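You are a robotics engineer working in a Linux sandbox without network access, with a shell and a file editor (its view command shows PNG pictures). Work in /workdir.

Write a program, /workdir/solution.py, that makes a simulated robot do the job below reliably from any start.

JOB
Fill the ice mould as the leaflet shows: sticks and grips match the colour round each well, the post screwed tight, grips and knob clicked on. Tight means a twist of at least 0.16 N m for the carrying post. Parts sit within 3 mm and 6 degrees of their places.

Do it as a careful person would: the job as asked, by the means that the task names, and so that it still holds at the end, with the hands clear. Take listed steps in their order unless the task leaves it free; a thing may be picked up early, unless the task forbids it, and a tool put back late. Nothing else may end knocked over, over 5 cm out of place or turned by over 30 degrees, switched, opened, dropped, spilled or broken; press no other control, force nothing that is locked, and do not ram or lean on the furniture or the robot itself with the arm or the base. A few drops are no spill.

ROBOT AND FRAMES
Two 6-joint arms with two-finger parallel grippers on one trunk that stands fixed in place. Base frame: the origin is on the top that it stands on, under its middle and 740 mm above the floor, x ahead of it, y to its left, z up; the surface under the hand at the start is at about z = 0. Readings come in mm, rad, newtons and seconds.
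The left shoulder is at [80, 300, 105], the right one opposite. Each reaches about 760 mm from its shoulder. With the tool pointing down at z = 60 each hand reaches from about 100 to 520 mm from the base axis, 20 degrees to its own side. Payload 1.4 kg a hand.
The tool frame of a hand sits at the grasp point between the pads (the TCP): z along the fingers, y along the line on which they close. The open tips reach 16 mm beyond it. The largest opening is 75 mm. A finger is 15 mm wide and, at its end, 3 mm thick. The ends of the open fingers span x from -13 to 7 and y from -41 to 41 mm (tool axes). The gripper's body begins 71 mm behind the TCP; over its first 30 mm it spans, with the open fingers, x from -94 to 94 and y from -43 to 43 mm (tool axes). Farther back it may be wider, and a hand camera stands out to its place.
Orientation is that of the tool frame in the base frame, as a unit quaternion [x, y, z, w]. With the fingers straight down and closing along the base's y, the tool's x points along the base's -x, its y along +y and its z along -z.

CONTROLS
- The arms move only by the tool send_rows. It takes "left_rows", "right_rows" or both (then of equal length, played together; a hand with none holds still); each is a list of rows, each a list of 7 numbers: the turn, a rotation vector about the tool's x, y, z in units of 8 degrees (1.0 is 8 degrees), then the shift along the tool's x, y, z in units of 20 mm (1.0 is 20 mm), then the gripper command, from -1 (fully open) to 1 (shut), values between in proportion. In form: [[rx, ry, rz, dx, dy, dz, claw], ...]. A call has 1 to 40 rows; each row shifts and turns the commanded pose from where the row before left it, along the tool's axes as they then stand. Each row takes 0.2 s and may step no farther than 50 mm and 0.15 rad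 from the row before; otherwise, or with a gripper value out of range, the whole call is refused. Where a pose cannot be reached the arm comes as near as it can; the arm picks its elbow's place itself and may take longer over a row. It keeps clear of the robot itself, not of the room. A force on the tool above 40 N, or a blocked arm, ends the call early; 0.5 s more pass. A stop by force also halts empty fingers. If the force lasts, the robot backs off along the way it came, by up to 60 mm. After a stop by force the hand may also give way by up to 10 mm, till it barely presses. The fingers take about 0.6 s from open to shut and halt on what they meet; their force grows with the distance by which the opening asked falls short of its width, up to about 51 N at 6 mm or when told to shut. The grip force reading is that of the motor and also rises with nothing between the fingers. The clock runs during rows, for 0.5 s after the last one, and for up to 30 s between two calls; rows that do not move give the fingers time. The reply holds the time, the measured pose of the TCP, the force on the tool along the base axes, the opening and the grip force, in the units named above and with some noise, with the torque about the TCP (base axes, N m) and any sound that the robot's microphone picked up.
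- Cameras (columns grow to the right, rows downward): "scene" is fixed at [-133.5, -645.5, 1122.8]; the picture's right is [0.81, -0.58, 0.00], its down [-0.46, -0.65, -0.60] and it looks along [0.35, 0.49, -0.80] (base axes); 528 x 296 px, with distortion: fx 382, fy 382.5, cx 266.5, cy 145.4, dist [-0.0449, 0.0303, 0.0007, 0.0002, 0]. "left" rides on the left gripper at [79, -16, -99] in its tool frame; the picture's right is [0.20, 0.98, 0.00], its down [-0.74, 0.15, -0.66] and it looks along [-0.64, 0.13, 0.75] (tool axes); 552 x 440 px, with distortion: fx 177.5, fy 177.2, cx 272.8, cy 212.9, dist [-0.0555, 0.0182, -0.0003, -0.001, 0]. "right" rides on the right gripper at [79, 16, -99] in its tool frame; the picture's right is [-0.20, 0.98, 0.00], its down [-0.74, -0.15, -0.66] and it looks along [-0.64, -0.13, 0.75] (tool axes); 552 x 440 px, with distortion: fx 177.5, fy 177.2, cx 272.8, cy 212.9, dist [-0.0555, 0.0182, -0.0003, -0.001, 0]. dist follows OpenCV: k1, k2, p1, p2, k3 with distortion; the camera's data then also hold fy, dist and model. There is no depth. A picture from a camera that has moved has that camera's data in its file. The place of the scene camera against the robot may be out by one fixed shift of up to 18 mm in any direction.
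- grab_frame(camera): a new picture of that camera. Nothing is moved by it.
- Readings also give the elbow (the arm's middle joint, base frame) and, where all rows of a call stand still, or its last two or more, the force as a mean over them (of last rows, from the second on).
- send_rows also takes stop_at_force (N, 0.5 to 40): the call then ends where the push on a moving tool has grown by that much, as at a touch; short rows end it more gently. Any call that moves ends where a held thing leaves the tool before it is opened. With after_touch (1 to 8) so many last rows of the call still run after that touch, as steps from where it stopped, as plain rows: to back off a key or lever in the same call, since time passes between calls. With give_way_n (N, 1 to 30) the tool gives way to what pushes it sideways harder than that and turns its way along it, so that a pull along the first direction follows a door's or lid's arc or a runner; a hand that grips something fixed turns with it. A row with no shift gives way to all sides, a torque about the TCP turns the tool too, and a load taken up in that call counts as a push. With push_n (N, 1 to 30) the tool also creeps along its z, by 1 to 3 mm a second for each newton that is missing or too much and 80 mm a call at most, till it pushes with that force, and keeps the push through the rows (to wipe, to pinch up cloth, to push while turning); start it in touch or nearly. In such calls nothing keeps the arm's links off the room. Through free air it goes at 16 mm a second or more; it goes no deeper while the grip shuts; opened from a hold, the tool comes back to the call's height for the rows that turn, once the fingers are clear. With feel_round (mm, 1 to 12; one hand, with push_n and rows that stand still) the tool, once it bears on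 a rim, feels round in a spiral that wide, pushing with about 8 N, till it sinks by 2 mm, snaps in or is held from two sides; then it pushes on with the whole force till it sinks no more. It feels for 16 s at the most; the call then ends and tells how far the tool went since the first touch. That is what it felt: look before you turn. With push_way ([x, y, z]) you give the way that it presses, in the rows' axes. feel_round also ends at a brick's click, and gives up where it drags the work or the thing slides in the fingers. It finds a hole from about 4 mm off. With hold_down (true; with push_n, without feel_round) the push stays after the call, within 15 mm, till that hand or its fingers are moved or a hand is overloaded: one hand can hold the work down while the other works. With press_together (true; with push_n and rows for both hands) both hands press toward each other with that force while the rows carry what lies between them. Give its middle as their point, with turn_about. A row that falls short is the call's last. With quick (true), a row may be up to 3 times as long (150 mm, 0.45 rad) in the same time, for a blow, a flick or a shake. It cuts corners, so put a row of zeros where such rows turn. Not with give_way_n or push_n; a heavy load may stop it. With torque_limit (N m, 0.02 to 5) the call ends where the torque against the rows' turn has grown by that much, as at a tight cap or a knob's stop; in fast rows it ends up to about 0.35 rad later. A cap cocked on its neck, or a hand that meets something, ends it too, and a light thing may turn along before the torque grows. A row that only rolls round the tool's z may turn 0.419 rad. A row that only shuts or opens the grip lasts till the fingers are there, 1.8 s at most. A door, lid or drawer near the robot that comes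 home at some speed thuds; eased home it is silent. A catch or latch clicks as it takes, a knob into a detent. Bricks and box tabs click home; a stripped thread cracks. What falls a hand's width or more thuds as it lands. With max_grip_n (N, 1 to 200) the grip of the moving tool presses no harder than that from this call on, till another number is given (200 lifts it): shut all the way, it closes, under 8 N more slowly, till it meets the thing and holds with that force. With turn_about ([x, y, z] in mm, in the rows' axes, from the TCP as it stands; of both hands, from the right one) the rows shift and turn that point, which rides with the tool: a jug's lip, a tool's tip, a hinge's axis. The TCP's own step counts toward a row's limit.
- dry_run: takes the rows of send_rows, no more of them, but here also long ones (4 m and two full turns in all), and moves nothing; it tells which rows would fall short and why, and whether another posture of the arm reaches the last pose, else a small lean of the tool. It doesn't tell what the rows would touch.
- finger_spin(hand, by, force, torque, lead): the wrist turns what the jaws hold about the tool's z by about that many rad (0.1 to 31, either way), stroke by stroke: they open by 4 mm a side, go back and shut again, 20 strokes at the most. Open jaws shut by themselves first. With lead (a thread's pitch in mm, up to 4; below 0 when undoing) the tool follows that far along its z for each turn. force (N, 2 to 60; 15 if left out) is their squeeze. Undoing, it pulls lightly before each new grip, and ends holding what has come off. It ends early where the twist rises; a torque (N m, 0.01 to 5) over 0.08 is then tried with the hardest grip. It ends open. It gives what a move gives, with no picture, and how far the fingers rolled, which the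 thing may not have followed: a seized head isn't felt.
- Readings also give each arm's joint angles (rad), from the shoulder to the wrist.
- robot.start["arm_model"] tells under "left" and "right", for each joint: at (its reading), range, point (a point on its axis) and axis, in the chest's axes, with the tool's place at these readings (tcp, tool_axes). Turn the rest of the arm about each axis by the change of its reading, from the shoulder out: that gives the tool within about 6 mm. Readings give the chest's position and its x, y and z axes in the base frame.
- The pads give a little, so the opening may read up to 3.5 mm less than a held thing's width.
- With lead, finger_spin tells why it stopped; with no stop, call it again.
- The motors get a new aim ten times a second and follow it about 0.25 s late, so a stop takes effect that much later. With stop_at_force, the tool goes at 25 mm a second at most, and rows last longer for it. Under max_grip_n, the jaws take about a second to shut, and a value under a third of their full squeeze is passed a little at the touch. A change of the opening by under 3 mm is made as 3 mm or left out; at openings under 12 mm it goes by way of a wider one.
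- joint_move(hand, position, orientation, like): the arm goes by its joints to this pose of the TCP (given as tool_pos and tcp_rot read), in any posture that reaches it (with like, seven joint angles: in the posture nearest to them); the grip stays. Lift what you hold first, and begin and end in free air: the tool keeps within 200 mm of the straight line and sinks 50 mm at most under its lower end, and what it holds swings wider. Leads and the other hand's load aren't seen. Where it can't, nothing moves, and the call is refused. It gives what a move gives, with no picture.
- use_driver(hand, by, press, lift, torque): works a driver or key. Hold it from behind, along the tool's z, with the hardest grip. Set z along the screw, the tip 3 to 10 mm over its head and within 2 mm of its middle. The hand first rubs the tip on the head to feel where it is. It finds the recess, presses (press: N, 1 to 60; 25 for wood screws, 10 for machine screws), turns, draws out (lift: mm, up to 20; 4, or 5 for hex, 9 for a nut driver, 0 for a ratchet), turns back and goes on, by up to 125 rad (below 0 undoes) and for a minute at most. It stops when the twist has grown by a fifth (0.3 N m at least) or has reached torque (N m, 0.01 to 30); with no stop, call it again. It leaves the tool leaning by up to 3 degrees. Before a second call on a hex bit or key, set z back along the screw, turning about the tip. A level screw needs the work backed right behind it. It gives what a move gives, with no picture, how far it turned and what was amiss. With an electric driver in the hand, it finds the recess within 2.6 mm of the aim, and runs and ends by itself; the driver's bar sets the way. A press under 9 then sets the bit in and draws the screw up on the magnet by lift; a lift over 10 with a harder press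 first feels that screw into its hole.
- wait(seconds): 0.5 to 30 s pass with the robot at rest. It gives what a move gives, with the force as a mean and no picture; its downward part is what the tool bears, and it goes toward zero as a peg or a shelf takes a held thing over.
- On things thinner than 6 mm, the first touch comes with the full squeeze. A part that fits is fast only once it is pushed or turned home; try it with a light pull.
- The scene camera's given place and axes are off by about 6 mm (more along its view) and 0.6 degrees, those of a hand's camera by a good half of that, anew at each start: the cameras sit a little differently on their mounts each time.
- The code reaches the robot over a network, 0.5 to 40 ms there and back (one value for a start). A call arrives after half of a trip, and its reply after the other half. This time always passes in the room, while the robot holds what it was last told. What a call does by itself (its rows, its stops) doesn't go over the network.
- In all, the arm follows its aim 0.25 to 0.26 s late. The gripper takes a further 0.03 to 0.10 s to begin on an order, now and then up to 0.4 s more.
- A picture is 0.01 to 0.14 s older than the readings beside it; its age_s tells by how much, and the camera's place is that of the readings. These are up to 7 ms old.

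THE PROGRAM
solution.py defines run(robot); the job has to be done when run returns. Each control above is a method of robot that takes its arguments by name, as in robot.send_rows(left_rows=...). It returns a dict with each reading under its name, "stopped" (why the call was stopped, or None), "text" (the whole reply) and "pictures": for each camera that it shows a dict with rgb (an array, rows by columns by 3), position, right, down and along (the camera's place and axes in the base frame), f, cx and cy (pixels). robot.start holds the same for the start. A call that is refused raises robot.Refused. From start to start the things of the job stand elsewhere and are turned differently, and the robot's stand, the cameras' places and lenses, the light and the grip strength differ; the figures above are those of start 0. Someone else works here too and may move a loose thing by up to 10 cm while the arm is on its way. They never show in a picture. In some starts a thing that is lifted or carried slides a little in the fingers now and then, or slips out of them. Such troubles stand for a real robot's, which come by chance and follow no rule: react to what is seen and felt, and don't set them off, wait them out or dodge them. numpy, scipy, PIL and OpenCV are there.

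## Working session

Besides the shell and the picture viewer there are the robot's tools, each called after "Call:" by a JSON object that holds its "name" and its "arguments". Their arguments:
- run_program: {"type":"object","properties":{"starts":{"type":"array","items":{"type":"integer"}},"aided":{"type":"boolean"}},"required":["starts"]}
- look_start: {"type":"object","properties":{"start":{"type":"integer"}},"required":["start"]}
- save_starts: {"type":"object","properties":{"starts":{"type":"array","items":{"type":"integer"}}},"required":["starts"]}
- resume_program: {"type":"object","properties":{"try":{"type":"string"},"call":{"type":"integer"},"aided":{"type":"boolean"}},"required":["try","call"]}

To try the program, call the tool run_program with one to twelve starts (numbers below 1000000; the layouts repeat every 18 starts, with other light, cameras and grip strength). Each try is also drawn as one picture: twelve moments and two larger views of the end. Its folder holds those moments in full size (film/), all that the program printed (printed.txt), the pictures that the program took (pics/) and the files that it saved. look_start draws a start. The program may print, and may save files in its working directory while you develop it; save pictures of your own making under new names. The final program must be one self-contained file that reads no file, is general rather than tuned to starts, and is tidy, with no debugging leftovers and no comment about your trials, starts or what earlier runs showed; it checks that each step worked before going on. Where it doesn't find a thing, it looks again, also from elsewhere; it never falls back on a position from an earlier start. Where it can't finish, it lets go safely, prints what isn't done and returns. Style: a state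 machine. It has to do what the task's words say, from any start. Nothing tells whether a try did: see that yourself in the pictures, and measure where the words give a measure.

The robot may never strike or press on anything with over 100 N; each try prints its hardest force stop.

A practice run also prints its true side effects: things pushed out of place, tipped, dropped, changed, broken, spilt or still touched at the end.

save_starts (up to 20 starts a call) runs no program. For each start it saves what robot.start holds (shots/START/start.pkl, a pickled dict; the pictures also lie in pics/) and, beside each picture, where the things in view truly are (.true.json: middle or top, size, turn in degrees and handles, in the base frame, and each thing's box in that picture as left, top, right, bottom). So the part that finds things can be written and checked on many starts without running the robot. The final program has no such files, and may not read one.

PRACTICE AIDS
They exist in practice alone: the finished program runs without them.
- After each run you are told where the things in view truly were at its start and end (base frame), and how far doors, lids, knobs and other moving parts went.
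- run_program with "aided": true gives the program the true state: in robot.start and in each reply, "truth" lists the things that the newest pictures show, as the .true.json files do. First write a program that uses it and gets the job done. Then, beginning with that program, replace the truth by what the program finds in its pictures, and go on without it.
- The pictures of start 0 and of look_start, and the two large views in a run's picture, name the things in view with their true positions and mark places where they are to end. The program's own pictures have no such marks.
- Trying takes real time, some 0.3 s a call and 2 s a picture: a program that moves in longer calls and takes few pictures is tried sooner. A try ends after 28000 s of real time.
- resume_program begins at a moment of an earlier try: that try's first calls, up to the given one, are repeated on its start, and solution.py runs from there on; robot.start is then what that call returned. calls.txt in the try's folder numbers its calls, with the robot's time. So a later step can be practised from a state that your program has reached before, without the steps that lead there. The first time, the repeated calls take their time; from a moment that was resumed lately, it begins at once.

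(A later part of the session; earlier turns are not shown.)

Call:
{"name": "run_program", "arguments": {"starts": [37,38,40,42,44,45,46,48,49,50,51,53], "aided": true}}

```text
start 37: the program ran to its end; ended at 940 s after 1156 calls; force stops 0; side effects: none; picture: runs/022_start37/film.png
truly, at the start (base frame, mm): freezer block middle [288.0, -51.0, 22.0], turned -96.0 degrees; mould tube middle [162.0, 285.0, 29.0], turned -90.0 degrees; cucumber stick middle [297.0, 135.0, 34.0], turned -90.0 degrees; mould tube middle [162.0, 210.0, 29.0], turned -90.0 degrees; carrot stick middle [297.0, 285.0, 34.0], turned -90.0 degrees; mould tube middle [162.0, 135.0, 29.0], turned -90.0 degrees; beetroot stick middle [357.0, 210.0, 34.0], turned -90.0 degrees; mould tube middle [222.0, 285.0, 29.0], turned -90.0 degrees; cucumber stick middle [357.0, 285.0, 34.0], turned -90.0 degrees; mould tube middle [222.0, 210.0, 29.0], turned -90.0 degrees; carrot stick middle [357.0, 135.0, 34.0], turned -90.0 degrees; mould tube middle [222.0, 135.0, 29.0], turned -90.0 degrees; beetroot stick middle [297.0, 210.0, 34.0], turned -90.0 degrees; carrying post middle [351.0, -287.0, 61.0], turned -93.0 degrees; carrying knob middle [346.0, -382.0, 20.0], turned -93.0 degrees; green grip middle [228.0, -331.0, 29.0], turned -93.0 degrees
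truly, at the end (base frame, mm): freezer block middle [288.0, -51.0, 22.0], turned -96.0 degrees; mould tube middle [346.0, -24.0, 35.0], turned -116.0 degrees; cucumber stick middle [282.0, -115.0, 44.0], turned -69.0 degrees; mould tube middle [339.0, -88.0, 35.0], turned -138.0 degrees; mould tube middle [293.0, 13.0, 35.0], turned -140.0 degrees; beetroot stick middle [227.0, -75.0, 44.0], turned -137.0 degrees; mould tube middle [281.0, -115.0, 35.0], turned -83.0 degrees; cucumber stick middle [291.0, 12.0, 44.0], turned -137.0 degrees; mould tube middle [229.0, -77.0, 35.0], turned -71.0 degrees; carrot stick middle [235.0, -15.0, 44.0], turned -119.0 degrees; mould tube middle [235.0, -14.0, 35.0], turned -91.0 degrees; beetroot stick middle [349.0, -24.0, 44.0], turned -130.0 degrees; carrying post middle [288.0, -51.0, 85.0], turned -49.0 degrees; carrying knob middle [288.0, -51.0, 144.0], turned -32.0 degrees; green grip middle [281.0, -115.0, 76.0], turned -25.0 degrees; orange grip middle [339.0, -88.0, 76.0], turned 10.0 degrees
PICK: the tube stands a little aside
RELEASE: the left arm was held up: out of reach
RELEASE: the left arm was held up: out of reach
The mould is filled.
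real 1996 s, cpu 56 s, 1156 calls, sim 940 s

start 38: the program ran to its end; ended at 875 s after 765 calls; force stops 0; side effects: none; picture: runs/022_start38/film.png
truly, at the start (base frame, mm): freezer block middle [255.0, -143.0, 22.0], turned -86.0 degrees; mould tube middle [162.0, 185.0, 29.0], turned -90.0 degrees; cucumber stick middle [297.0, 35.0, 34.0], turned -90.0 degrees; mould tube middle [162.0, 110.0, 29.0], turned -90.0 degrees; carrot stick middle [297.0, 185.0, 34.0], turned -90.0 degrees; mould tube middle [162.0, 35.0, 29.0], turned -90.0 degrees; beetroot stick middle [357.0, 110.0, 34.0], turned -90.0 degrees; mould tube middle [222.0, 185.0, 29.0], turned -90.0 degrees; cucumber stick middle [357.0, 185.0, 34.0], turned -90.0 degrees; mould tube middle [222.0, 110.0, 29.0], turned -90.0 degrees; carrot stick middle [357.0, 35.0, 34.0], turned -90.0 degrees; mould tube middle [222.0, 35.0, 29.0], turned -90.0 degrees; beetroot stick middle [297.0, 110.0, 34.0], turned -90.0 degrees; carrying post middle [345.0, -384.0, 61.0], turned -92.0 degrees; carrying knob middle [342.0, -479.0, 20.0], turned -92.0 degrees; green grip middle [224.0, -430.0, 29.0], turned -92.0 degrees
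truly, at the end (base frame, mm): freezer block middle [255.0, -143.0, 22.0], turned -86.0 degrees; mould tube middle [202.0, -179.0, 35.0], turned -129.0 degrees; cucumber stick middle [250.0, -81.0, 44.0], turned -104.0 degrees; mould tube middle [197.0, -115.0, 35.0], turned -63.0 degrees; carrot stick middle [312.0, -169.0, 44.0], turned -171.0 degrees; mould tube middle [260.0, -208.0, 35.0], turned -85.0 degrees; beetroot stick middle [308.0, -110.0, 44.0], turned -137.0 degrees; mould tube middle [308.0, -108.0, 35.0], turned 160.0 degrees; cucumber stick middle [258.0, -208.0, 44.0], turned -88.0 degrees; mould tube middle [251.0, -79.0, 35.0], turned -123.0 degrees; carrot stick middle [196.0, -114.0, 44.0], turned -101.0 degrees; mould tube middle [312.0, -171.0, 35.0], turned -153.0 degrees; beetroot stick middle [201.0, -177.0, 44.0], turned -120.0 degrees; carrying post middle [255.0, -143.0, 85.0], turned -36.0 degrees; green grip middle [260.0, -208.0, 76.0], turned -15.0 degrees; orange grip middle [197.0, -115.0, 76.0], turned 26.0 degrees
The mould is filled.
real 1825 s, cpu 52 s, 765 calls, sim 875 s

start 40: the program ran to its end; ended at 898 s after 701 calls; force stops 0; side effects: none; picture: runs/022_start40/film.png
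truly, at the start (base frame, mm): freezer block middle [371.0, -97.0, 22.0], turned -92.0 degrees; mould tube middle [266.0, 254.0, 29.0], turned -95.0 degrees; cucumber stick middle [389.0, 94.0, 34.0], turned -95.0 degrees; carrot stick middle [401.0, 243.0, 34.0], turned -95.0 degrees; mould tube middle [255.0, 104.0, 29.0], turned -95.0 degrees; beetroot stick middle [455.0, 164.0, 34.0], turned -95.0 degrees; mould tube middle [326.0, 249.0, 29.0], turned -95.0 degrees; cucumber stick middle [461.0, 239.0, 34.0], turned -95.0 degrees; mould tube middle [320.0, 174.0, 29.0], turned -95.0 degrees; carrot stick middle [449.0, 89.0, 34.0], turned -95.0 degrees; mould tube middle [314.0, 100.0, 29.0], turned -95.0 degrees; beetroot stick middle [395.0, 169.0, 34.0], turned -95.0 degrees; carrying post middle [439.0, -337.0, 61.0], turned -92.0 degrees; carrying knob middle [435.0, -432.0, 20.0], turned -92.0 degrees; green grip middle [317.0, -382.0, 29.0], turned -92.0 degrees; orange grip middle [254.0, -455.0, 29.0], turned -92.0 degrees
truly, at the end (base frame, mm): freezer block middle [318.0, -102.0, 22.0], turned -96.0 degrees; mould tube middle [311.0, -165.0, 35.0], turned -111.0 degrees; cucumber stick middle [309.0, -165.0, 44.0], turned -85.0 degrees; mould tube middle [376.0, -76.0, 35.0], turned 165.0 degrees; mould tube middle [370.0, -140.0, 35.0], turned -171.0 degrees; beetroot stick middle [258.0, -129.0, 44.0], turned -151.0 degrees; mould tube middle [259.0, -128.0, 35.0], turned -78.0 degrees; cucumber stick middle [324.0, -40.0, 44.0], turned -59.0 degrees; mould tube middle [324.0, -39.0, 35.0], turned -148.0 degrees; carrot stick middle [265.0, -64.0, 44.0], turned -148.0 degrees; mould tube middle [266.0, -65.0, 35.0], turned -100.0 degrees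; beetroot stick middle [376.0, -76.0, 44.0], turned -134.0 degrees; carrying post middle [318.0, -102.0, 85.0], turned -57.0 degrees; carrying knob middle [318.0, -102.0, 144.0], turned -33.0 degrees; green grip middle [311.0, -165.0, 76.0], turned -43.0 degrees; orange grip middle [370.0, -140.0, 76.0], turned -22.0 degrees
LOWER: the block isn't where it was
The mould is filled.
real 1823 s, cpu 56 s, 701 calls, sim 898 s

start 42: the program ran to its end; ended at 891 s after 680 calls; force stops 0; side effects: none; picture: runs/022_start42/film.png
truly, at the start (base frame, mm): freezer block middle [352.0, 12.0, 22.0], turned -87.0 degrees; mould tube middle [262.0, 335.0, 29.0], turned -90.0 degrees; cucumber stick middle [397.0, 185.0, 34.0], turned -90.0 degrees; mould tube middle [262.0, 260.0, 29.0], turned -90.0 degrees; carrot stick middle [397.0, 335.0, 34.0], turned -90.0 degrees; mould tube middle [262.0, 185.0, 29.0], turned -90.0 degrees; beetroot stick middle [457.0, 260.0, 34.0], turned -90.0 degrees; mould tube middle [322.0, 335.0, 29.0], turned -90.0 degrees; cucumber stick middle [457.0, 335.0, 34.0], turned -90.0 degrees; mould tube middle [322.0, 260.0, 29.0], turned -90.0 degrees; carrot stick middle [457.0, 185.0, 34.0], turned -90.0 degrees; mould tube middle [322.0, 185.0, 29.0], turned -90.0 degrees; beetroot stick middle [397.0, 260.0, 34.0], turned -90.0 degrees; carrying post middle [419.0, -197.0, 61.0], turned -83.0 degrees; carrying knob middle [431.0, -291.0, 20.0], turned -83.0 degrees; green grip middle [306.0, -262.0, 29.0], turned -83.0 degrees
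truly, at the end (base frame, mm): freezer block middle [352.0, 12.0, 22.0], turned -87.0 degrees; mould tube middle [409.0, -17.0, 35.0], turned -150.0 degrees; cucumber stick middle [355.0, -52.0, 44.0], turned -134.0 degrees; mould tube middle [356.0, -52.0, 35.0], turned -142.0 degrees; carrot stick middle [409.0, -15.0, 44.0], turned -139.0 degrees; mould tube middle [406.0, 47.0, 35.0], turned -52.0 degrees; beetroot stick middle [297.0, -22.0, 44.0], turned -142.0 degrees; mould tube middle [298.0, -23.0, 35.0], turned -79.0 degrees; cucumber stick middle [348.0, 73.0, 44.0], turned -131.0 degrees; mould tube middle [348.0, 76.0, 35.0], turned -164.0 degrees; carrot stick middle [293.0, 40.0, 44.0], turned -118.0 degrees; mould tube middle [295.0, 41.0, 35.0], turned -83.0 degrees; beetroot stick middle [405.0, 46.0, 44.0], turned -131.0 degrees; carrying post middle [352.0, 12.0, 85.0], turned -49.0 degrees; carrying knob middle [352.0, 12.0, 144.0], turned -38.0 degrees; green grip middle [356.0, -52.0, 76.0], turned -52.0 degrees
The mould is filled.
real 1786 s, cpu 50 s, 680 calls, sim 891 s

start 44: the program ran to its end; ended at 248 s after 173 calls; force stops 0; side effects: none; picture: runs/022_start44/film.png
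truly, at the start (base frame, mm): freezer block middle [393.0, -128.0, 22.0], turned -89.0 degrees; mould tube middle [262.0, 185.0, 29.0], turned -90.0 degrees; cucumber stick middle [397.0, 35.0, 34.0], turned -90.0 degrees; carrot stick middle [397.0, 185.0, 34.0], turned -90.0 degrees; mould tube middle [262.0, 35.0, 29.0], turned -90.0 degrees; beetroot stick middle [457.0, 110.0, 34.0], turned -90.0 degrees; mould tube middle [322.0, 185.0, 29.0], turned -90.0 degrees; cucumber stick middle [457.0, 185.0, 34.0], turned -90.0 degrees; mould tube middle [322.0, 110.0, 29.0], turned -90.0 degrees; carrot stick middle [457.0, 35.0, 34.0], turned -90.0 degrees; mould tube middle [322.0, 35.0, 29.0], turned -90.0 degrees; beetroot stick middle [397.0, 110.0, 34.0], turned -90.0 degrees; carrying post middle [442.0, -358.0, 61.0], turned -86.0 degrees; carrying knob middle [448.0, -453.0, 20.0], turned -86.0 degrees; green grip middle [325.0, -416.0, 29.0], turned -86.0 degrees; orange grip middle [271.0, -495.0, 29.0], turned -86.0 degrees
truly, at the end (base frame, mm): freezer block middle [393.0, -128.0, 22.0], turned -89.0 degrees; mould tube middle [262.0, 185.0, 29.0], turned -90.0 degrees; cucumber stick middle [397.0, 35.0, 34.0], turned -90.0 degrees; mould tube middle [262.0, 110.0, 29.0], turned -90.0 degrees; carrot stick middle [397.0, 185.0, 34.0], turned -90.0 degrees; mould tube middle [262.0, 35.0, 29.0], turned -90.0 degrees; beetroot stick middle [457.0, 110.0, 34.0], turned -90.0 degrees; mould tube middle [322.0, 185.0, 29.0], turned -90.0 degrees; cucumber stick middle [457.0, 185.0, 34.0], turned -90.0 degrees; mould tube middle [322.0, 110.0, 29.0], turned -90.0 degrees; carrot stick middle [457.0, 35.0, 34.0], turned -90.0 degrees; mould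 tube middle [322.0, 35.0, 29.0], turned -90.0 degrees; beetroot stick middle [397.0, 110.0, 34.0], turned -90.0 degrees; carrying post middle [334.0, -160.0, 41.0], turned -61.0 degrees; carrying knob middle [448.0, -453.0, 20.0], turned -86.0 degrees; green grip middle [325.0, -416.0, 29.0], turned -86.0 degrees
PICK: the right arm was held up: stopped in row 5 (right hand): the held thing left the tool; the commanded pose is now the measured one
SCREW: the fingers missed the post
SCREW: the fingers missed the post
SCREW: the fingers missed the post
SCREW: the fingers missed the post
SCREW: the fingers missed the post
SCREW: the fingers missed the post
real 363 s, cpu 11 s, 173 calls, sim 248 s

start 45: the program ran to its end; ended at 268 s after 187 calls; force stops 0; side effects: none; picture: runs/022_start45/film.png
truly, at the start (base frame, mm): freezer block middle [305.0, -55.0, 22.0], turned -90.0 degrees; mould tube middle [209.0, 288.0, 29.0], turned -94.0 degrees; cucumber stick middle [334.0, 130.0, 34.0], turned -94.0 degrees; mould tube middle [204.0, 213.0, 29.0], turned -94.0 degrees; carrot stick middle [344.0, 279.0, 34.0], turned -94.0 degrees; mould tube middle [200.0, 138.0, 29.0], turned -94.0 degrees; beetroot stick middle [399.0, 201.0, 34.0], turned -94.0 degrees; mould tube middle [269.0, 284.0, 29.0], turned -94.0 degrees; cucumber stick middle [404.0, 276.0, 34.0], turned -94.0 degrees; mould tube middle [264.0, 209.0, 29.0], turned -94.0 degrees; carrot stick middle [394.0, 126.0, 34.0], turned -94.0 degrees; mould tube middle [260.0, 135.0, 29.0], turned -94.0 degrees; beetroot stick middle [339.0, 205.0, 34.0], turned -94.0 degrees; carrying post middle [402.0, -268.0, 61.0], turned -88.0 degrees; carrying knob middle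 [404.0, -363.0, 20.0], turned -88.0 degrees; green grip middle [283.0, -321.0, 29.0], turned -88.0 degrees
truly, at the end (base frame, mm): freezer block middle [397.0, -183.0, 22.0], turned -144.0 degrees; mould tube middle [209.0, 288.0, 29.0], turned -94.0 degrees; cucumber stick middle [334.0, 130.0, 34.0], turned -94.0 degrees; mould tube middle [204.0, 213.0, 29.0], turned -94.0 degrees; carrot stick middle [344.0, 279.0, 34.0], turned -94.0 degrees; mould tube middle [200.0, 138.0, 29.0], turned -94.0 degrees; beetroot stick middle [399.0, 201.0, 34.0], turned -94.0 degrees; mould tube middle [269.0, 284.0, 29.0], turned -94.0 degrees; cucumber stick middle [404.0, 276.0, 34.0], turned -94.0 degrees; mould tube middle [264.0, 209.0, 29.0], turned -94.0 degrees; carrot stick middle [394.0, 126.0, 34.0], turned -94.0 degrees; mould tube middle [260.0, 135.0, 29.0], turned -94.0 degrees; beetroot stick middle [339.0, 205.0, 34.0], turned -94.0 degrees; carrying post middle [360.0, -341.0, 17.0], turned 105.0 degrees; carrying knob middle [393.0, -450.0, 20.0], turned -97.0 degrees; green grip middle [279.0, -391.0, 29.0], turned -97.0 degrees
ALIGN: the post can't be brought over its place
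ALIGN: the block isn't where it was
PICK: the post isn't where it was
SURVEY: not found: post
SURVEY: not found: post
SURVEY: the left arm has no place to look from
SURVEY: not found: post
real 455 s, cpu 38 s, 187 calls, sim 268 s

start 46: the program ran to its end; ended at 879 s after 689 calls; force stops 0; side effects: none; picture: runs/022_start46/film.png
truly, at the start (base frame, mm): freezer block middle [301.0, 11.0, 22.0], turned -97.0 degrees; mould tube middle [212.0, 335.0, 29.0], turned -90.0 degrees; cucumber stick middle [347.0, 185.0, 34.0], turned -90.0 degrees; mould tube middle [212.0, 260.0, 29.0], turned -90.0 degrees; carrot stick middle [347.0, 335.0, 34.0], turned -90.0 degrees; mould tube middle [212.0, 185.0, 29.0], turned -90.0 degrees; beetroot stick middle [407.0, 260.0, 34.0], turned -90.0 degrees; mould tube middle [272.0, 335.0, 29.0], turned -90.0 degrees; cucumber stick middle [407.0, 335.0, 34.0], turned -90.0 degrees; mould tube middle [272.0, 260.0, 29.0], turned -90.0 degrees; carrot stick middle [407.0, 185.0, 34.0], turned -90.0 degrees; mould tube middle [272.0, 185.0, 29.0], turned -90.0 degrees; beetroot stick middle [347.0, 260.0, 34.0], turned -90.0 degrees; carrying post middle [389.0, -223.0, 61.0], turned -83.0 degrees; carrying knob middle [400.0, -318.0, 20.0], turned -83.0 degrees; green grip middle [276.0, -287.0, 29.0], turned -83.0 degrees
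truly, at the end (base frame, mm): freezer block middle [302.0, 11.0, 22.0], turned -97.0 degrees; mould tube middle [352.0, -28.0, 35.0], turned -148.0 degrees; cucumber stick middle [292.0, -53.0, 44.0], turned -137.0 degrees; mould tube middle [293.0, -52.0, 35.0], turned -176.0 degrees; carrot stick middle [351.0, -27.0, 44.0], turned -142.0 degrees; mould tube middle [360.0, 35.0, 35.0], turned -31.0 degrees; beetroot stick middle [240.0, -14.0, 44.0], turned -140.0 degrees; mould tube middle [242.0, -14.0, 35.0], turned -90.0 degrees; cucumber stick middle [308.0, 72.0, 44.0], turned -142.0 degrees; mould tube middle [310.0, 74.0, 35.0], turned 162.0 degrees; carrot stick middle [247.0, 50.0, 44.0], turned -127.0 degrees; mould tube middle [250.0, 49.0, 35.0], turned -101.0 degrees; beetroot stick middle [360.0, 36.0, 44.0], turned -139.0 degrees; carrying post middle [302.0, 11.0, 85.0], turned -51.0 degrees; carrying knob middle [302.0, 11.0, 144.0], turned -26.0 degrees; green grip middle [293.0, -52.0, 76.0], turned -25.0 degrees
The mould is filled.
real 1789 s, cpu 50 s, 689 calls, sim 879 s

start 48: the program ran to its end; ended at 894 s after 712 calls; force stops 0; side effects: none; picture: runs/022_start48/film.png
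truly, at the start (base frame, mm): freezer block middle [293.0, 8.0, 22.0], turned -86.0 degrees; mould tube middle [214.0, 358.0, 29.0], turned -93.0 degrees; cucumber stick middle [342.0, 201.0, 34.0], turned -93.0 degrees; mould tube middle [211.0, 283.0, 29.0], turned -93.0 degrees; carrot stick middle [349.0, 351.0, 34.0], turned -93.0 degrees; mould tube middle [207.0, 208.0, 29.0], turned -93.0 degrees; beetroot stick middle [405.0, 273.0, 34.0], turned -93.0 degrees; mould tube middle [274.0, 355.0, 29.0], turned -93.0 degrees; cucumber stick middle [409.0, 348.0, 34.0], turned -93.0 degrees; mould tube middle [271.0, 280.0, 29.0], turned -93.0 degrees; carrot stick middle [402.0, 199.0, 34.0], turned -93.0 degrees; mould tube middle [267.0, 205.0, 29.0], turned -93.0 degrees; beetroot stick middle [346.0, 276.0, 34.0], turned -93.0 degrees; carrying post middle [403.0, -225.0, 61.0], turned -90.0 degrees; carrying knob middle [403.0, -320.0, 20.0], turned -90.0 degrees; green grip middle [283.0, -275.0, 29.0], turned -90.0 degrees
truly, at the end (base frame, mm): freezer block middle [292.0, 8.0, 22.0], turned -86.0 degrees; mould tube middle [296.0, -55.0, 35.0], turned 149.0 degrees; cucumber stick middle [298.0, -56.0, 44.0], turned -137.0 degrees; mould tube middle [350.0, -20.0, 35.0], turned -165.0 degrees; carrot stick middle [352.0, -22.0, 44.0], turned -148.0 degrees; mould tube middle [346.0, 44.0, 35.0], turned 150.0 degrees; beetroot stick middle [239.0, -30.0, 44.0], turned -143.0 degrees; mould tube middle [289.0, 72.0, 35.0], turned 149.0 degrees; cucumber stick middle [289.0, 72.0, 44.0], turned -148.0 degrees; mould tube middle [240.0, -28.0, 35.0], turned -78.0 degrees; carrot stick middle [237.0, 35.0, 44.0], turned -134.0 degrees; mould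 tube middle [235.0, 36.0, 35.0], turned -107.0 degrees; beetroot stick middle [346.0, 43.0, 44.0], turned -134.0 degrees; carrying post middle [292.0, 8.0, 85.0], turned -48.0 degrees; carrying knob middle [292.0, 8.0, 144.0], turned -32.0 degrees; green grip middle [296.0, -55.0, 76.0], turned -43.0 degrees
The mould is filled.
real 1820 s, cpu 54 s, 712 calls, sim 894 s

start 49: the program ran to its end; ended at 834 s after 666 calls; force stops 0; side effects: none; picture: runs/022_start49/film.png
truly, at the start (base frame, mm): freezer block middle [295.0, -44.0, 22.0], turned -95.0 degrees; mould tube middle [212.0, 285.0, 29.0], turned -90.0 degrees; cucumber stick middle [347.0, 135.0, 34.0], turned -90.0 degrees; mould tube middle [212.0, 210.0, 29.0], turned -90.0 degrees; carrot stick middle [347.0, 285.0, 34.0], turned -90.0 degrees; beetroot stick middle [407.0, 210.0, 34.0], turned -90.0 degrees; mould tube middle [272.0, 285.0, 29.0], turned -90.0 degrees; cucumber stick middle [407.0, 285.0, 34.0], turned -90.0 degrees; mould tube middle [272.0, 210.0, 29.0], turned -90.0 degrees; carrot stick middle [407.0, 135.0, 34.0], turned -90.0 degrees; beetroot stick middle [347.0, 210.0, 34.0], turned -90.0 degrees; carrying post middle [400.0, -259.0, 61.0], turned -95.0 degrees; carrying knob middle [391.0, -354.0, 20.0], turned -95.0 degrees; green grip middle [276.0, -297.0, 29.0], turned -95.0 degrees; orange grip middle [209.0, -366.0, 29.0], turned -95.0 degrees; purple grip middle [224.0, -217.0, 29.0], turned -95.0 degrees
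truly, at the end (base frame, mm): freezer block middle [295.0, -44.0, 22.0], turned -96.0 degrees; mould tube middle [347.0, -81.0, 35.0], turned -171.0 degrees; cucumber stick middle [288.0, -109.0, 44.0], turned -123.0 degrees; mould tube middle [289.0, -108.0, 35.0], turned -148.0 degrees; carrot stick middle [347.0, -81.0, 44.0], turned -138.0 degrees; mould tube middle [237.0, -70.0, 35.0], turned -31.0 degrees; beetroot stick middle [235.0, -68.0, 44.0], turned -136.0 degrees; mould tube middle [353.0, -17.0, 35.0], turned -87.0 degrees; cucumber stick middle [302.0, 17.0, 44.0], turned -135.0 degrees; mould tube middle [301.0, 20.0, 35.0], turned -153.0 degrees; carrot stick middle [244.0, -6.0, 44.0], turned -130.0 degrees; mould tube middle [244.0, -7.0, 35.0], turned -90.0 degrees; beetroot stick middle [353.0, -18.0, 44.0], turned -131.0 degrees; carrying post middle [295.0, -44.0, 85.0], turned -60.0 degrees; carrying knob middle [295.0, -44.0, 144.0], turned -38.0 degrees; green grip middle [289.0, -108.0, 76.0], turned -49.0 degrees
The mould is filled.
real 1721 s, cpu 48 s, 666 calls, sim 834 s

start 50: the program ran to its end; ended at 890 s after 687 calls; force stops 0; side effects: none; picture: runs/022_start50/film.png
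truly, at the start (base frame, mm): freezer block middle [369.0, -148.0, 22.0], turned -91.0 degrees; mould tube middle [262.0, 185.0, 29.0], turned -90.0 degrees; cucumber stick middle [397.0, 35.0, 34.0], turned -90.0 degrees; mould tube middle [262.0, 110.0, 29.0], turned -90.0 degrees; carrot stick middle [397.0, 185.0, 34.0], turned -90.0 degrees; mould tube middle [262.0, 35.0, 29.0], turned -90.0 degrees; beetroot stick middle [457.0, 110.0, 34.0], turned -90.0 degrees; mould tube middle [322.0, 185.0, 29.0], turned -90.0 degrees; cucumber stick middle [457.0, 185.0, 34.0], turned -90.0 degrees; mould tube middle [322.0, 110.0, 29.0], turned -90.0 degrees; carrot stick middle [457.0, 35.0, 34.0], turned -90.0 degrees; mould tube middle [322.0, 35.0, 29.0], turned -90.0 degrees; beetroot stick middle [397.0, 110.0, 34.0], turned -90.0 degrees; carrying post middle [429.0, -398.0, 61.0], turned -97.0 degrees; carrying knob middle [417.0, -492.0, 20.0], turned -97.0 degrees; green grip middle [303.0, -433.0, 29.0], turned -97.0 degrees
truly, at the end (base frame, mm): freezer block middle [369.0, -148.0, 22.0], turned -91.0 degrees; mould tube middle [424.0, -117.0, 35.0], turned -147.0 degrees; cucumber stick middle [368.0, -214.0, 44.0], turned -122.0 degrees; mould tube middle [313.0, -180.0, 35.0], turned -67.0 degrees; carrot stick middle [314.0, -114.0, 44.0], turned -135.0 degrees; mould tube middle [423.0, -181.0, 35.0], turned -156.0 degrees; beetroot stick middle [313.0, -178.0, 44.0], turned -124.0 degrees; mould tube middle [370.0, -85.0, 35.0], turned -166.0 degrees; cucumber stick middle [369.0, -86.0, 44.0], turned -126.0 degrees; mould tube middle [314.0, -116.0, 35.0], turned -98.0 degrees; carrot stick middle [424.0, -179.0, 44.0], turned -112.0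 degrees; mould tube middle [367.0, -213.0, 35.0], turned -55.0 degrees; beetroot stick middle [425.0, -117.0, 44.0], turned -109.0 degrees; carrying post middle [369.0, -148.0, 85.0], turned -61.0 degrees; carrying knob middle [369.0, -148.0, 144.0], turned -44.0 degrees; green grip middle [367.0, -213.0, 76.0], turned -55.0 degrees
RELEASE: the left arm was held up: out of reach
The mould is filled.
real 1837 s, cpu 54 s, 687 calls, sim 890 s

start 51: the program ran to its end; ended at 918 s after 726 calls; force stops 0; side effects: none; picture: runs/022_start51/film.png
truly, at the start (base frame, mm): freezer block middle [313.0, 45.0, 22.0], turned -83.0 degrees; mould tube middle [212.0, 385.0, 29.0], turned -90.0 degrees; cucumber stick middle [347.0, 235.0, 34.0], turned -90.0 degrees; mould tube middle [212.0, 310.0, 29.0], turned -90.0 degrees; carrot stick middle [347.0, 385.0, 34.0], turned -90.0 degrees; mould tube middle [212.0, 235.0, 29.0], turned -90.0 degrees; beetroot stick middle [407.0, 310.0, 34.0], turned -90.0 degrees; mould tube middle [272.0, 385.0, 29.0], turned -90.0 degrees; cucumber stick middle [407.0, 385.0, 34.0], turned -90.0 degrees; mould tube middle [272.0, 310.0, 29.0], turned -90.0 degrees; carrot stick middle [407.0, 235.0, 34.0], turned -90.0 degrees; mould tube middle [272.0, 235.0, 29.0], turned -90.0 degrees; beetroot stick middle [347.0, 310.0, 34.0], turned -90.0 degrees; carrying post middle [389.0, -186.0, 61.0], turned -87.0 degrees; carrying knob middle [394.0, -281.0, 20.0], turned -87.0 degrees; green grip middle [272.0, -243.0, 29.0], turned -87.0 degrees
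truly, at the end (base frame, mm): freezer block middle [313.0, 45.0, 22.0], turned -83.0 degrees; mould tube middle [363.0, 83.0, 35.0], turned 78.0 degrees; cucumber stick middle [322.0, -17.0, 44.0], turned -125.0 degrees; mould tube middle [372.0, 20.0, 35.0], turned -172.0 degrees; carrot stick middle [372.0, 20.0, 44.0], turned -147.0 degrees; mould tube middle [321.0, -19.0, 35.0], turned -152.0 degrees; beetroot stick middle [259.0, 7.0, 44.0], turned -150.0 degrees; mould tube middle [253.0, 69.0, 35.0], turned -145.0 degrees; cucumber stick middle [305.0, 107.0, 44.0], turned -142.0 degrees; mould tube middle [261.0, 6.0, 35.0], turned -92.0 degrees; carrot stick middle [252.0, 71.0, 44.0], turned -125.0 degrees; mould tube middle [304.0, 108.0, 35.0], turned -156.0 degrees; beetroot stick middle [364.0, 86.0, 44.0], turned -135.0 degrees; carrying post middle [313.0, 45.0, 85.0], turned -43.0 degrees; carrying knob middle [313.0, 45.0, 144.0], turned -34.0 degrees; green grip middle [321.0, -19.0, 76.0], turned -40.0 degrees
The mould is filled.
real 1907 s, cpu 55 s, 726 calls, sim 918 s

start 53: the program ran to its end; ended at 894 s after 701 calls; force stops 0; side effects: none; picture: runs/022_start53/film.png
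truly, at the start (base frame, mm): freezer block middle [344.0, 3.0, 22.0], turned -82.0 degrees; mould tube middle [273.0, 362.0, 29.0], turned -98.0 degrees; cucumber stick middle [385.0, 194.0, 34.0], turned -98.0 degrees; mould tube middle [262.0, 288.0, 29.0], turned -98.0 degrees; carrot stick middle [407.0, 342.0, 34.0], turned -98.0 degrees; mould tube middle [251.0, 213.0, 29.0], turned -98.0 degrees; beetroot stick middle [455.0, 259.0, 34.0], turned -98.0 degrees; mould tube middle [332.0, 353.0, 29.0], turned -98.0 degrees; cucumber stick middle [466.0, 333.0, 34.0], turned -98.0 degrees; mould tube middle [321.0, 279.0, 29.0], turned -98.0 degrees; carrot stick middle [444.0, 185.0, 34.0], turned -98.0 degrees; mould tube middle [311.0, 205.0, 29.0], turned -98.0 degrees; beetroot stick middle [396.0, 268.0, 34.0], turned -98.0 degrees; carrying post middle [408.0, -208.0, 61.0], turned -84.0 degrees; carrying knob middle [418.0, -302.0, 20.0], turned -84.0 degrees; green grip middle [294.0, -270.0, 29.0], turned -84.0 degrees
truly, at the end (base frame, mm): freezer block middle [344.0, 3.0, 22.0], turned -82.0 degrees; mould tube middle [395.0, 42.0, 35.0], turned -109.0 degrees; cucumber stick middle [352.0, -62.0, 44.0], turned -135.0 degrees; mould tube middle [403.0, -21.0, 35.0], turned -137.0 degrees; carrot stick middle [404.0, -21.0, 44.0], turned -146.0 degrees; mould tube middle [354.0, -60.0, 35.0], turned -142.0 degrees; beetroot stick middle [296.0, -36.0, 44.0], turned -143.0 degrees; mould tube middle [286.0, 28.0, 35.0], turned -123.0 degrees; cucumber stick middle [338.0, 68.0, 44.0], turned -135.0 degrees; mould tube middle [294.0, -36.0, 35.0], turned 152.0 degrees; carrot stick middle [286.0, 26.0, 44.0], turned -149.0 degrees; mould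 tube middle [336.0, 67.0, 35.0], turned -15.0 degrees; beetroot stick middle [392.0, 43.0, 44.0], turned -144.0 degrees; carrying post middle [344.0, 3.0, 85.0], turned -52.0 degrees; carrying knob middle [344.0, 3.0, 144.0], turned -37.0 degrees; green grip middle [354.0, -60.0, 76.0], turned -51.0 degrees
RELEASE: the right arm was held up: out of reach
The mould is filled.
real 1854 s, cpu 54 s, 701 calls, sim 894 s
```

```bash
cd /workdir && python3 - <<'E'
import glob,re,collections,numpy as np
S=collections.defaultdict(list)
for f in glob.glob('runs/022_*/log.txt'):
    rocks=0
    for l in open(f):
        if ' LOWER' in l and l.startswith('#'): rocks=0
        if 'ROCK' in l: rocks+=1
        m=re.match(r'TRIAL (\w+) attempt (\d) off (\S+) o (\S+) (\w+)',l)
        if m: S[m[1],float(m[3])>0].append((float(m[3]),rocks,m[5]!='ALIGN',int(m[2])))
for k in sorted(S):
    a=np.array(S[k],float);s='%s n=%d'%(k,len(a))
    for lo,hi in((0,.5),(1,2),(2,3),(3,4.1)):
        b=a[(a[:,0]>=lo)&(a[:,0]<hi)]
        if len(b): s+=' | %.0f-%.0f: n=%d direct %d rocked-in %d fail %d'%(lo,hi,len(b),((b[:,1]==0)&(b[:,2]==1)).sum(),((b[:,1]>0)&(b[:,2]==1)).sum(),(b[:,2]==0).sum())
    print(s,'max attempt',a[:,3].max())
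E
grep -h " press " runs/022*/log.txt | awk '$3>0{print $3, ($0 ~ /snap/) ? "snap":"-"}' | sort | uniq -c; sed -n '/PICK right post/,$p' runs/022_start44/log.txt | cut -c1-190 | head -48
```

```text
('grip', False) n=12 | 0-0: n=12 direct 3 rocked-in 9 fail 0 max attempt 1.0
('grip', True) n=60 | 1-2: n=18 direct 4 rocked-in 12 fail 2 | 2-3: n=20 direct 7 rocked-in 11 fail 2 | 3-4: n=22 direct 3 rocked-in 11 fail 8 max attempt 0.0
('knob', False) n=1 | 0-0: n=1 direct 1 rocked-in 0 fail 0 max attempt 3.0
('knob', True) n=30 | 1-2: n=9 direct 7 rocked-in 1 fail 1 | 2-3: n=12 direct 8 rocked-in 4 fail 0 | 3-4: n=9 direct 3 rocked-in 4 fail 2 max attempt 2.0
('post', False) n=3 | 0-0: n=3 direct 2 rocked-in 1 fail 0 max attempt 3.0
('post', True) n=34 | 1-2: n=10 direct 7 rocked-in 2 fail 1 | 2-3: n=8 direct 2 rocked-in 2 fail 4 | 3-4: n=16 direct 9 rocked-in 2 fail 5 max attempt 2.0
('stick', True) n=60 | 1-2: n=23 direct 22 rocked-in 1 fail 0 | 2-3: n=21 direct 16 rocked-in 5 fail 0 | 3-4: n=16 direct 13 rocked-in 3 fail 0 max attempt 0.0
('tube', False) n=14 | 0-0: n=14 direct 14 rocked-in 0 fail 0 max attempt 1.0
('tube', True) n=60 | 1-2: n=19 direct 13 rocked-in 5 fail 1 | 2-3: n=20 direct 8 rocked-in 8 fail 4 | 3-4: n=21 direct 2 rocked-in 10 fail 9 max attempt 0.0
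     67 15.0 -
      3 15.0 snap
      1 21.0 -
     66 21.0 snap
      1 27.0 snap
#64 t=97 PICK right post at [ 443.64 -363.4     4.55] -> Site(kind='post', well=None) merit 19 lean 22
      fit[pick] post shown 1.00 agreed 0.86 moved [-1.12 -0.15  1.  ]
      fit[pick] post shown 1.00 agreed 0.75 moved [0.15 0.2  1.24]
      #70 jaws (0,) gap 26.9 moved [ 0.27  0.12 -0.08] F [1.  0.1 5. ] T [-0.08  0.19 -0.11]
   #71 send_rows: stopped in row 5 (right hand): the held thing left the tool; the commanded pose is now the measured one ['stopped in row 5 (right hand): the held thing left the tool; the c
PICK: the right arm was held up: stopped in row 5 (right hand): the held thing left the tool; the commanded pose is now the measured one
#71 t=107 RECOVER 
      #72 follow* err [0.38 0.22 1.58] rot 8 F [-8.5  1.5 -6.9] T [-0.02 -0.15  0.  ] gap 9.9
      load moved along -17.5 across -0.2 y -2.1 pivot 0.0
#73 t=109 CARRY 
#75 t=112 ALIGN 
      load moved along -16.4 across -0.9 y 0.2 pivot 0.0
      #76 sight dblock [0.17 0.1  0.59] tilt [ 0. -2.] offset [-3.23 -0.28 18.13] true-seen [-2.04 -1.28  3.28] tilt 6
#76 t=112 CARRY 
#78 t=115 ALIGN 
      load moved along -1.4 across 9.5 y -1.0 pivot -4.7
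      #79 sight dblock [ 0.91 -0.66  0.55] tilt [0. 1.] offset [ 6.14  8.87 34.48] true-seen [-10.68  -3.8    3.97] tilt 6
#79 t=115 CARRY 
#81 t=118 ALIGN 
      load moved along 0.5 across -1.0 y 0.1 pivot 0.0
      #82 sight dblock [-0.42  0.36  0.5 ] tilt [ 0. -1.] offset [ 0.63 -1.03 36.42] true-seen [-6.06 -1.75  5.08] tilt 2
      load moved along 0.8 across -0.7 y 0.1 pivot -0.0
      #84 sight dblock [-0.16 -0.23  0.47] tilt [-2. -2.] offset [-0.78 -2.06 20.4 ] true-seen [-4.28 -0.53  5.14] tilt 1
      #86 sight dblock [ 0.12 -0.    0.53] tilt [-2. -1.] offset [-0.39  0.14 18.68] true-seen [-4.68 -1.29  4.79] tilt 1
#86 t=121 LOWER 
      #88 follow* err [-0.16  0.39  1.72] rot 4 F [9.1 4.1 3.7] T [-0.05  0.15  0.09] gap 9.9
      #89 sight dblock [-0.09  0.29  0.49] tilt [-2. -2.] offset [1.62 0.07 8.26] true-seen [-4.44 -1.25  5.25] tilt 1
      #90 follow* err [1.29 0.55 1.9 ] rot 6 F [7.9 5.  3.3] T [-0.04  0.08 -0.1 ] gap 9.9
TRIAL post attempt 0 off 1.5 o 1.6 RELEASE
      #91 follow* err [-0.62  0.04 -0.1 ] rot 4 F [-9.3 -4.4 -6.8] T [ 0.06 -0.13 -0.01] gap 9.9
#91 t=126 ALIGN 
      load moved along -0.5 across 1.4 y 0.4 pivot -0.7
      #92 sight dblock [0.18 0.16 0.5 ] tilt [1. 0.] offset [ 3.08  2.8  27.47] true-seen [-6.07 -1.95  5.03] tilt 2
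      #94 sight dblock [ 0.22 -0.28  0.63] tilt [-2. -1.] offset [-0.39  0.73 20.5 ] true-seen [-3.97 -0.82  5.87] tilt 1
#94 t=128 LOWER 
      #96 follow* err [-0.77 -0.12  1.17] rot 4 F [8.8 4.7 3.6] T [-0.07  0.13 -0.02] gap 9.9
      #97 sight dblock [-0.49  0.12  0.47] tilt [-2. -3.] offset [ 1.08 -4.13  7.84] true-seen [-3.93 -0.83  5.7 ] tilt 1
      #98 follow* err [-0.63 -0.41  6.73] rot 12 F [9.  4.  5.6] T [-0.05  0.14 -0.03] gap 9.9
TRIAL post attempt 1 off 3.9 o 3.9 RELEASE
      #99 follow* err [0.74 0.61 0.09] rot 5 F [-8.6 -2.9 -8. ] T [ 0.04 -0.09 -0.01] gap 9.9
#99 t=134 ALIGN 
      #100 sight dblock [0.22 0.33 0.66] tilt [-0. -2.] offset [ 2.78 -1.68 27.9 ] true-seen [-5.61 -1.13  5.44] tilt 2
      #102 sight dblock [-0.1  -0.38  0.53] tilt [-2. -3.] offset [-0.02 -0.42 18.35] true-seen [-4.74 -0.59  5.12] tilt 1
      load moved along 0.2 across 2.4 y -0.2 pivot -1.2
      #104 sight dblock [ 0.45 -0.15  0.73] tilt [-3. -0.] offset [ 3.49  1.12 21.78] true-seen [-6.52 -2.27  5.48] tilt 1
      load moved along -0.0 across -2.3 y 0.2 pivot 1.0
      #106 sight dblock [-0.36  0.14  0.46] tilt [-3. -2.] offset [ 0.03 -1.56 22.2 ] true-seen [-3.22 -0.58  5.34] tilt 1
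      #108 sight dblock [ 0.17 -0.15  0.6 ] tilt [-2. -3.] offset [ 2.12 -0.47 16.82] true-seen [-4.6  -0.5   5.58] tilt 1
```

```bash
cd /workdir && sed -n '/PICK right post/,$p' runs/022_start45/log.txt | cut -c1-190 | head -75
```

```text
#70 t=105 PICK right post at [ 403.28 -271.85    5.17] -> Site(kind='post', well=None) merit 19 lean 22
      fit[pick] post shown 1.00 agreed 0.91 moved [0.2  0.44 0.85]
      fit[pick] post shown 1.00 agreed 0.71 moved [0.57 0.23 0.83]
      #76 jaws (0,) gap 27.0 moved [ 0.15  0.22 -0.22] F [-0.7  0.8  5. ] T [-0.13  0.1  -0.03]
      #77 follow* err [0.44 0.3  1.7 ] rot 3 F [ 0.5  0.  -5.2] T [-0.01 -0.14 -0.01] gap 27.0
      load moved along 0.3 across -0.5 y -0.0 pivot 0.0
      load [30.39 -0.45 90.96] [-0.37  0.   -0.93]
#78 t=115 CARRY 
      #80 follow err [-2.11  1.17  9.52] rot 26 F [-3.1 -3.6 -6.4] T [ 0.04 -0.12 -0.11] gap 27.0
#80 t=119 ALIGN 
      #81 sight dblock [ 0.12 -0.22 -0.2 ] tilt [1. 0.] offset [ 0.87  3.26 43.88] true-seen [-1.18 -1.27 -1.68] tilt 2
      load moved along -0.9 across 1.8 y 0.1 pivot -1.2
      #83 sight dblock [-0.22  0.88 -0.31] tilt [ 1. -4.] offset [-0.81 -0.29 15.66] true-seen [-0.46 -0.27 -1.34] tilt 1
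#83 t=121 LOWER 
      #85 follow* err [-1.76 -1.52  8.49] rot 6 F [3.4 3.4 6.6] T [-0.26  0.03  0.05] gap 27.0
      #86 sight dblock [-0.28  0.1  -0.36] tilt [ 3. -2.] offset [-1.23 -1.89 15.07] true-seen [-0.92  0.28 -0.7 ] tilt 1
      ROCK post
      #87 follow* err [-0.89  0.39 -1.84] rot 8 F [-6.7 -5.5 -7.3] T [ 0.33 -0.15 -0.04] gap 26.8
      #88 sight dblock [ 0.93 -0.61  0.37] tilt [ 0. -2.] offset [-0.39 -0.22  3.97] true-seen [ 0.23  0.39 -1.34] tilt 0
      #89 follow* err [-1.69  1.07  2.55] rot 6 F [0.  2.8 8.1] T [-0.18 -0.44  0.1 ] gap 26.8
TRIAL post attempt 0 off 1.5 o 1.2 RELEASE
      #90 follow* err [ -0.15  -0.25 -23.46] rot 47 F [ -7.1  -6.6 -17.5] T [ 0.09 -0.13 -0.01] gap 26.8
#90 t=130 ALIGN 
      #91 sight dblock [-0.41  0.12  0.61] tilt [-0. -4.] offset [-4.94 -1.29  4.19] true-seen [ 3.65  3.59 -1.79] tilt 0
      #92 follow err [ -2.17  -1.8  -16.3 ] rot 56 F [ 8.1  6.1 -2.5] T [-0.1   0.43 -0.1 ] gap 27.0
      #93 sight dblock [-1.97 -1.2  -0.11] tilt [ 2. -8.] offset [-5.87 -1.03  4.32] true-seen [ 4.47  3.97 -1.19] tilt 0
      #94 follow err [ -0.12  -0.71 -15.77] rot 41 F [ 9.1  6.3 -2.5] T [-0.18  0.48 -0.03] gap 27.0
      #95 sight dblock [ 0.14 -0.2  -0.13] tilt [ 2. -7.] offset [-4.43 -0.88  4.15] true-seen [ 3.32  3.08 -1.  ] tilt 0
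      #96 follow err [ -1.69  -1.94 -15.43] rot 48 F [ 9.2  6.7 -5.2] T [ 0.04  0.31 -0.11] gap 27.0
      #97 sight dblock [-1.46 -1.4   0.14] tilt [ 2. -9.] offset [-5.09 -0.62  4.19] true-seen [ 3.94  3.31 -1.31] tilt 0
      #98 follow err [ -0.58  -0.87 -15.87] rot 45 F [10.7  6.7 -5.1] T [-0.1   0.61 -0.04] gap 27.0
      #99 sight dblock [-0.21 -0.31 -0.04] tilt [ 2. -9.] offset [-5.05 -0.58  4.21] true-seen [ 3.91  3.28 -1.14] tilt 0
      #100 follow err [ -0.35  -0.74 -15.54] rot 45 F [ 9.2  6.7 -4.2] T [-0.08  0.65 -0.01] gap 27.0
      #101 sight dblock [ 0.08 -0.27  0.11] tilt [ 1. -8.] offset [-4.98 -0.6   4.21] true-seen [ 3.84  3.25 -1.29] tilt 0
      #102 follow err [ -1.15  -1.19 -15.36] rot 46 F [ 9.9  6.3 -5.4] T [ 0.13  0.61 -0.07] gap 27.0
      #103 sight dblock [-0.66 -0.73  0.42] tilt [ 0. -8.] offset [-5.19 -0.51  4.22] true-seen [ 4.03  4.35 -1.61] tilt 0
      #104 follow err [ -1.33  -0.52 -15.59] rot 43 F [10.6  6.5 -4.9] T [ 0.01  0.61 -0.11] gap 26.8
ALIGN: the post can't be brought over its place
#104 t=142 RECOVER 
      #105 follow* err [-10.67  -9.56 -36.79] rot 128 F [ -8.2  -7.5 -23.7] T [-0.08  0.14 -0.05] gap 26.8
#106 t=143 CARRY 
      #108 follow err [-17.96 -16.6  -28.37] rot 165 F [ 5.7  7.  -8.3] T [-0.57  0.37 -0.04] gap 26.8
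#108 t=146 ALIGN 
      load moved along 0.7 across 11.0 y 0.5 pivot -7.1
ALIGN: the block isn't where it was
#109 t=146 RECOVER 
      #110 follow* err [ -1.42  -2.54 -30.47] rot 80 F [-10.1  -7.7 -25. ] T [-0.13  0.08  0.04] gap 26.8
      load moved along 0.3 across 8.7 y -0.4 pivot -5.7
#111 t=148 LOCATE 
      #113 follow err [-12.88   7.15 -26.63] rot 116 F [  3.1   5.1 -15.6] T [-0.02  0.65  0.1 ] gap 26.8
#114 t=151 CARRY 
#114 t=151 SET_DOWN 
      #116 follow err [6.67 5.63 1.62] rot 47 F [-9.6  0.8 -5.2] T [ 0.09 -0.06 -0.09] gap 26.8
      load moved along -0.9 across 0.3 y -0.1 pivot -0.0
      #118 follow err [-0.58  4.36 15.13] rot 37 F [8.7 0.6 8.6] T [0.09 0.07 0.1 ] gap 26.8
      #119 follow* err [-1.6   4.23 28.11] rot 49 F [ 4.3  3.  20.9] T [ 0.02 -0.05 -0.08] gap 26.8
      #120 jaws (44,) gap 43.9 moved [ -5.37  -7.13 -33.59] F [1.4 1.3 1.1] T [ 0.09  0.12 -0.05]
      #121 follow* err [0.96 0.36 0.08] rot 3 F [-8.4  0.4 -4.3] T [-0.02 -0.14  0.  ] gap 43.9
#121 t=161 PICK right post at [ 406.29 -265.33    6.03] -> Site(kind='post', well=None) merit 19 lean 30
      fit[pick] post shown 1.00 agreed 0.20 moved [-4.89  0.92 -0.86]
      fit[review] knob shown 1.00 agreed 0.12 moved [8.55 0.8  0.44]
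PICK: the post isn't where it was
#124 t=164 RECOVER 
      #125 follow* err [ 1.22  0.41 -0.59] rot 4 F [-7.7 -1.2 -5.1] T [ 0.02 -0.13  0.  ] gap 43.9
      #126 jaws (44,) gap 43.9 moved [-0.47 -0.01  0.03] F [-6.5 -0.3 -5.9] T [ 0.02 -0.16 -0.05]
#126 t=168 SURVEY 
      fit[review] purple grip shown 0.63 agreed 0.25 moved [ 0.57  5.4  -0.19]
      fit[review] purple grip shown 0.89 agreed 0.15 moved [-0.67  4.99 -0.14]
      fit[review] green grip shown 1.00 agreed 0.08 moved [ 2.38 -1.19  0.08]
      fit[review] orange grip shown 0.55 agreed 0.17 moved [ 2.66  6.83 -0.22]
      fit[review] orange grip shown 1.00 agreed 0.09 moved [ 0.62 -1.08 -0.01]
      fit[review] purple grip shown 1.00 agreed 0.12 moved [2.16 1.51 0.11]
      fit[review] green grip shown 1.00 agreed 0.19 moved [ 0.26  2.36 -0.07]
      fit[review] orange grip shown 1.00 agreed 0.11 moved [ 1.74 -1.96 -0.05]
SURVEY: not found: post
```

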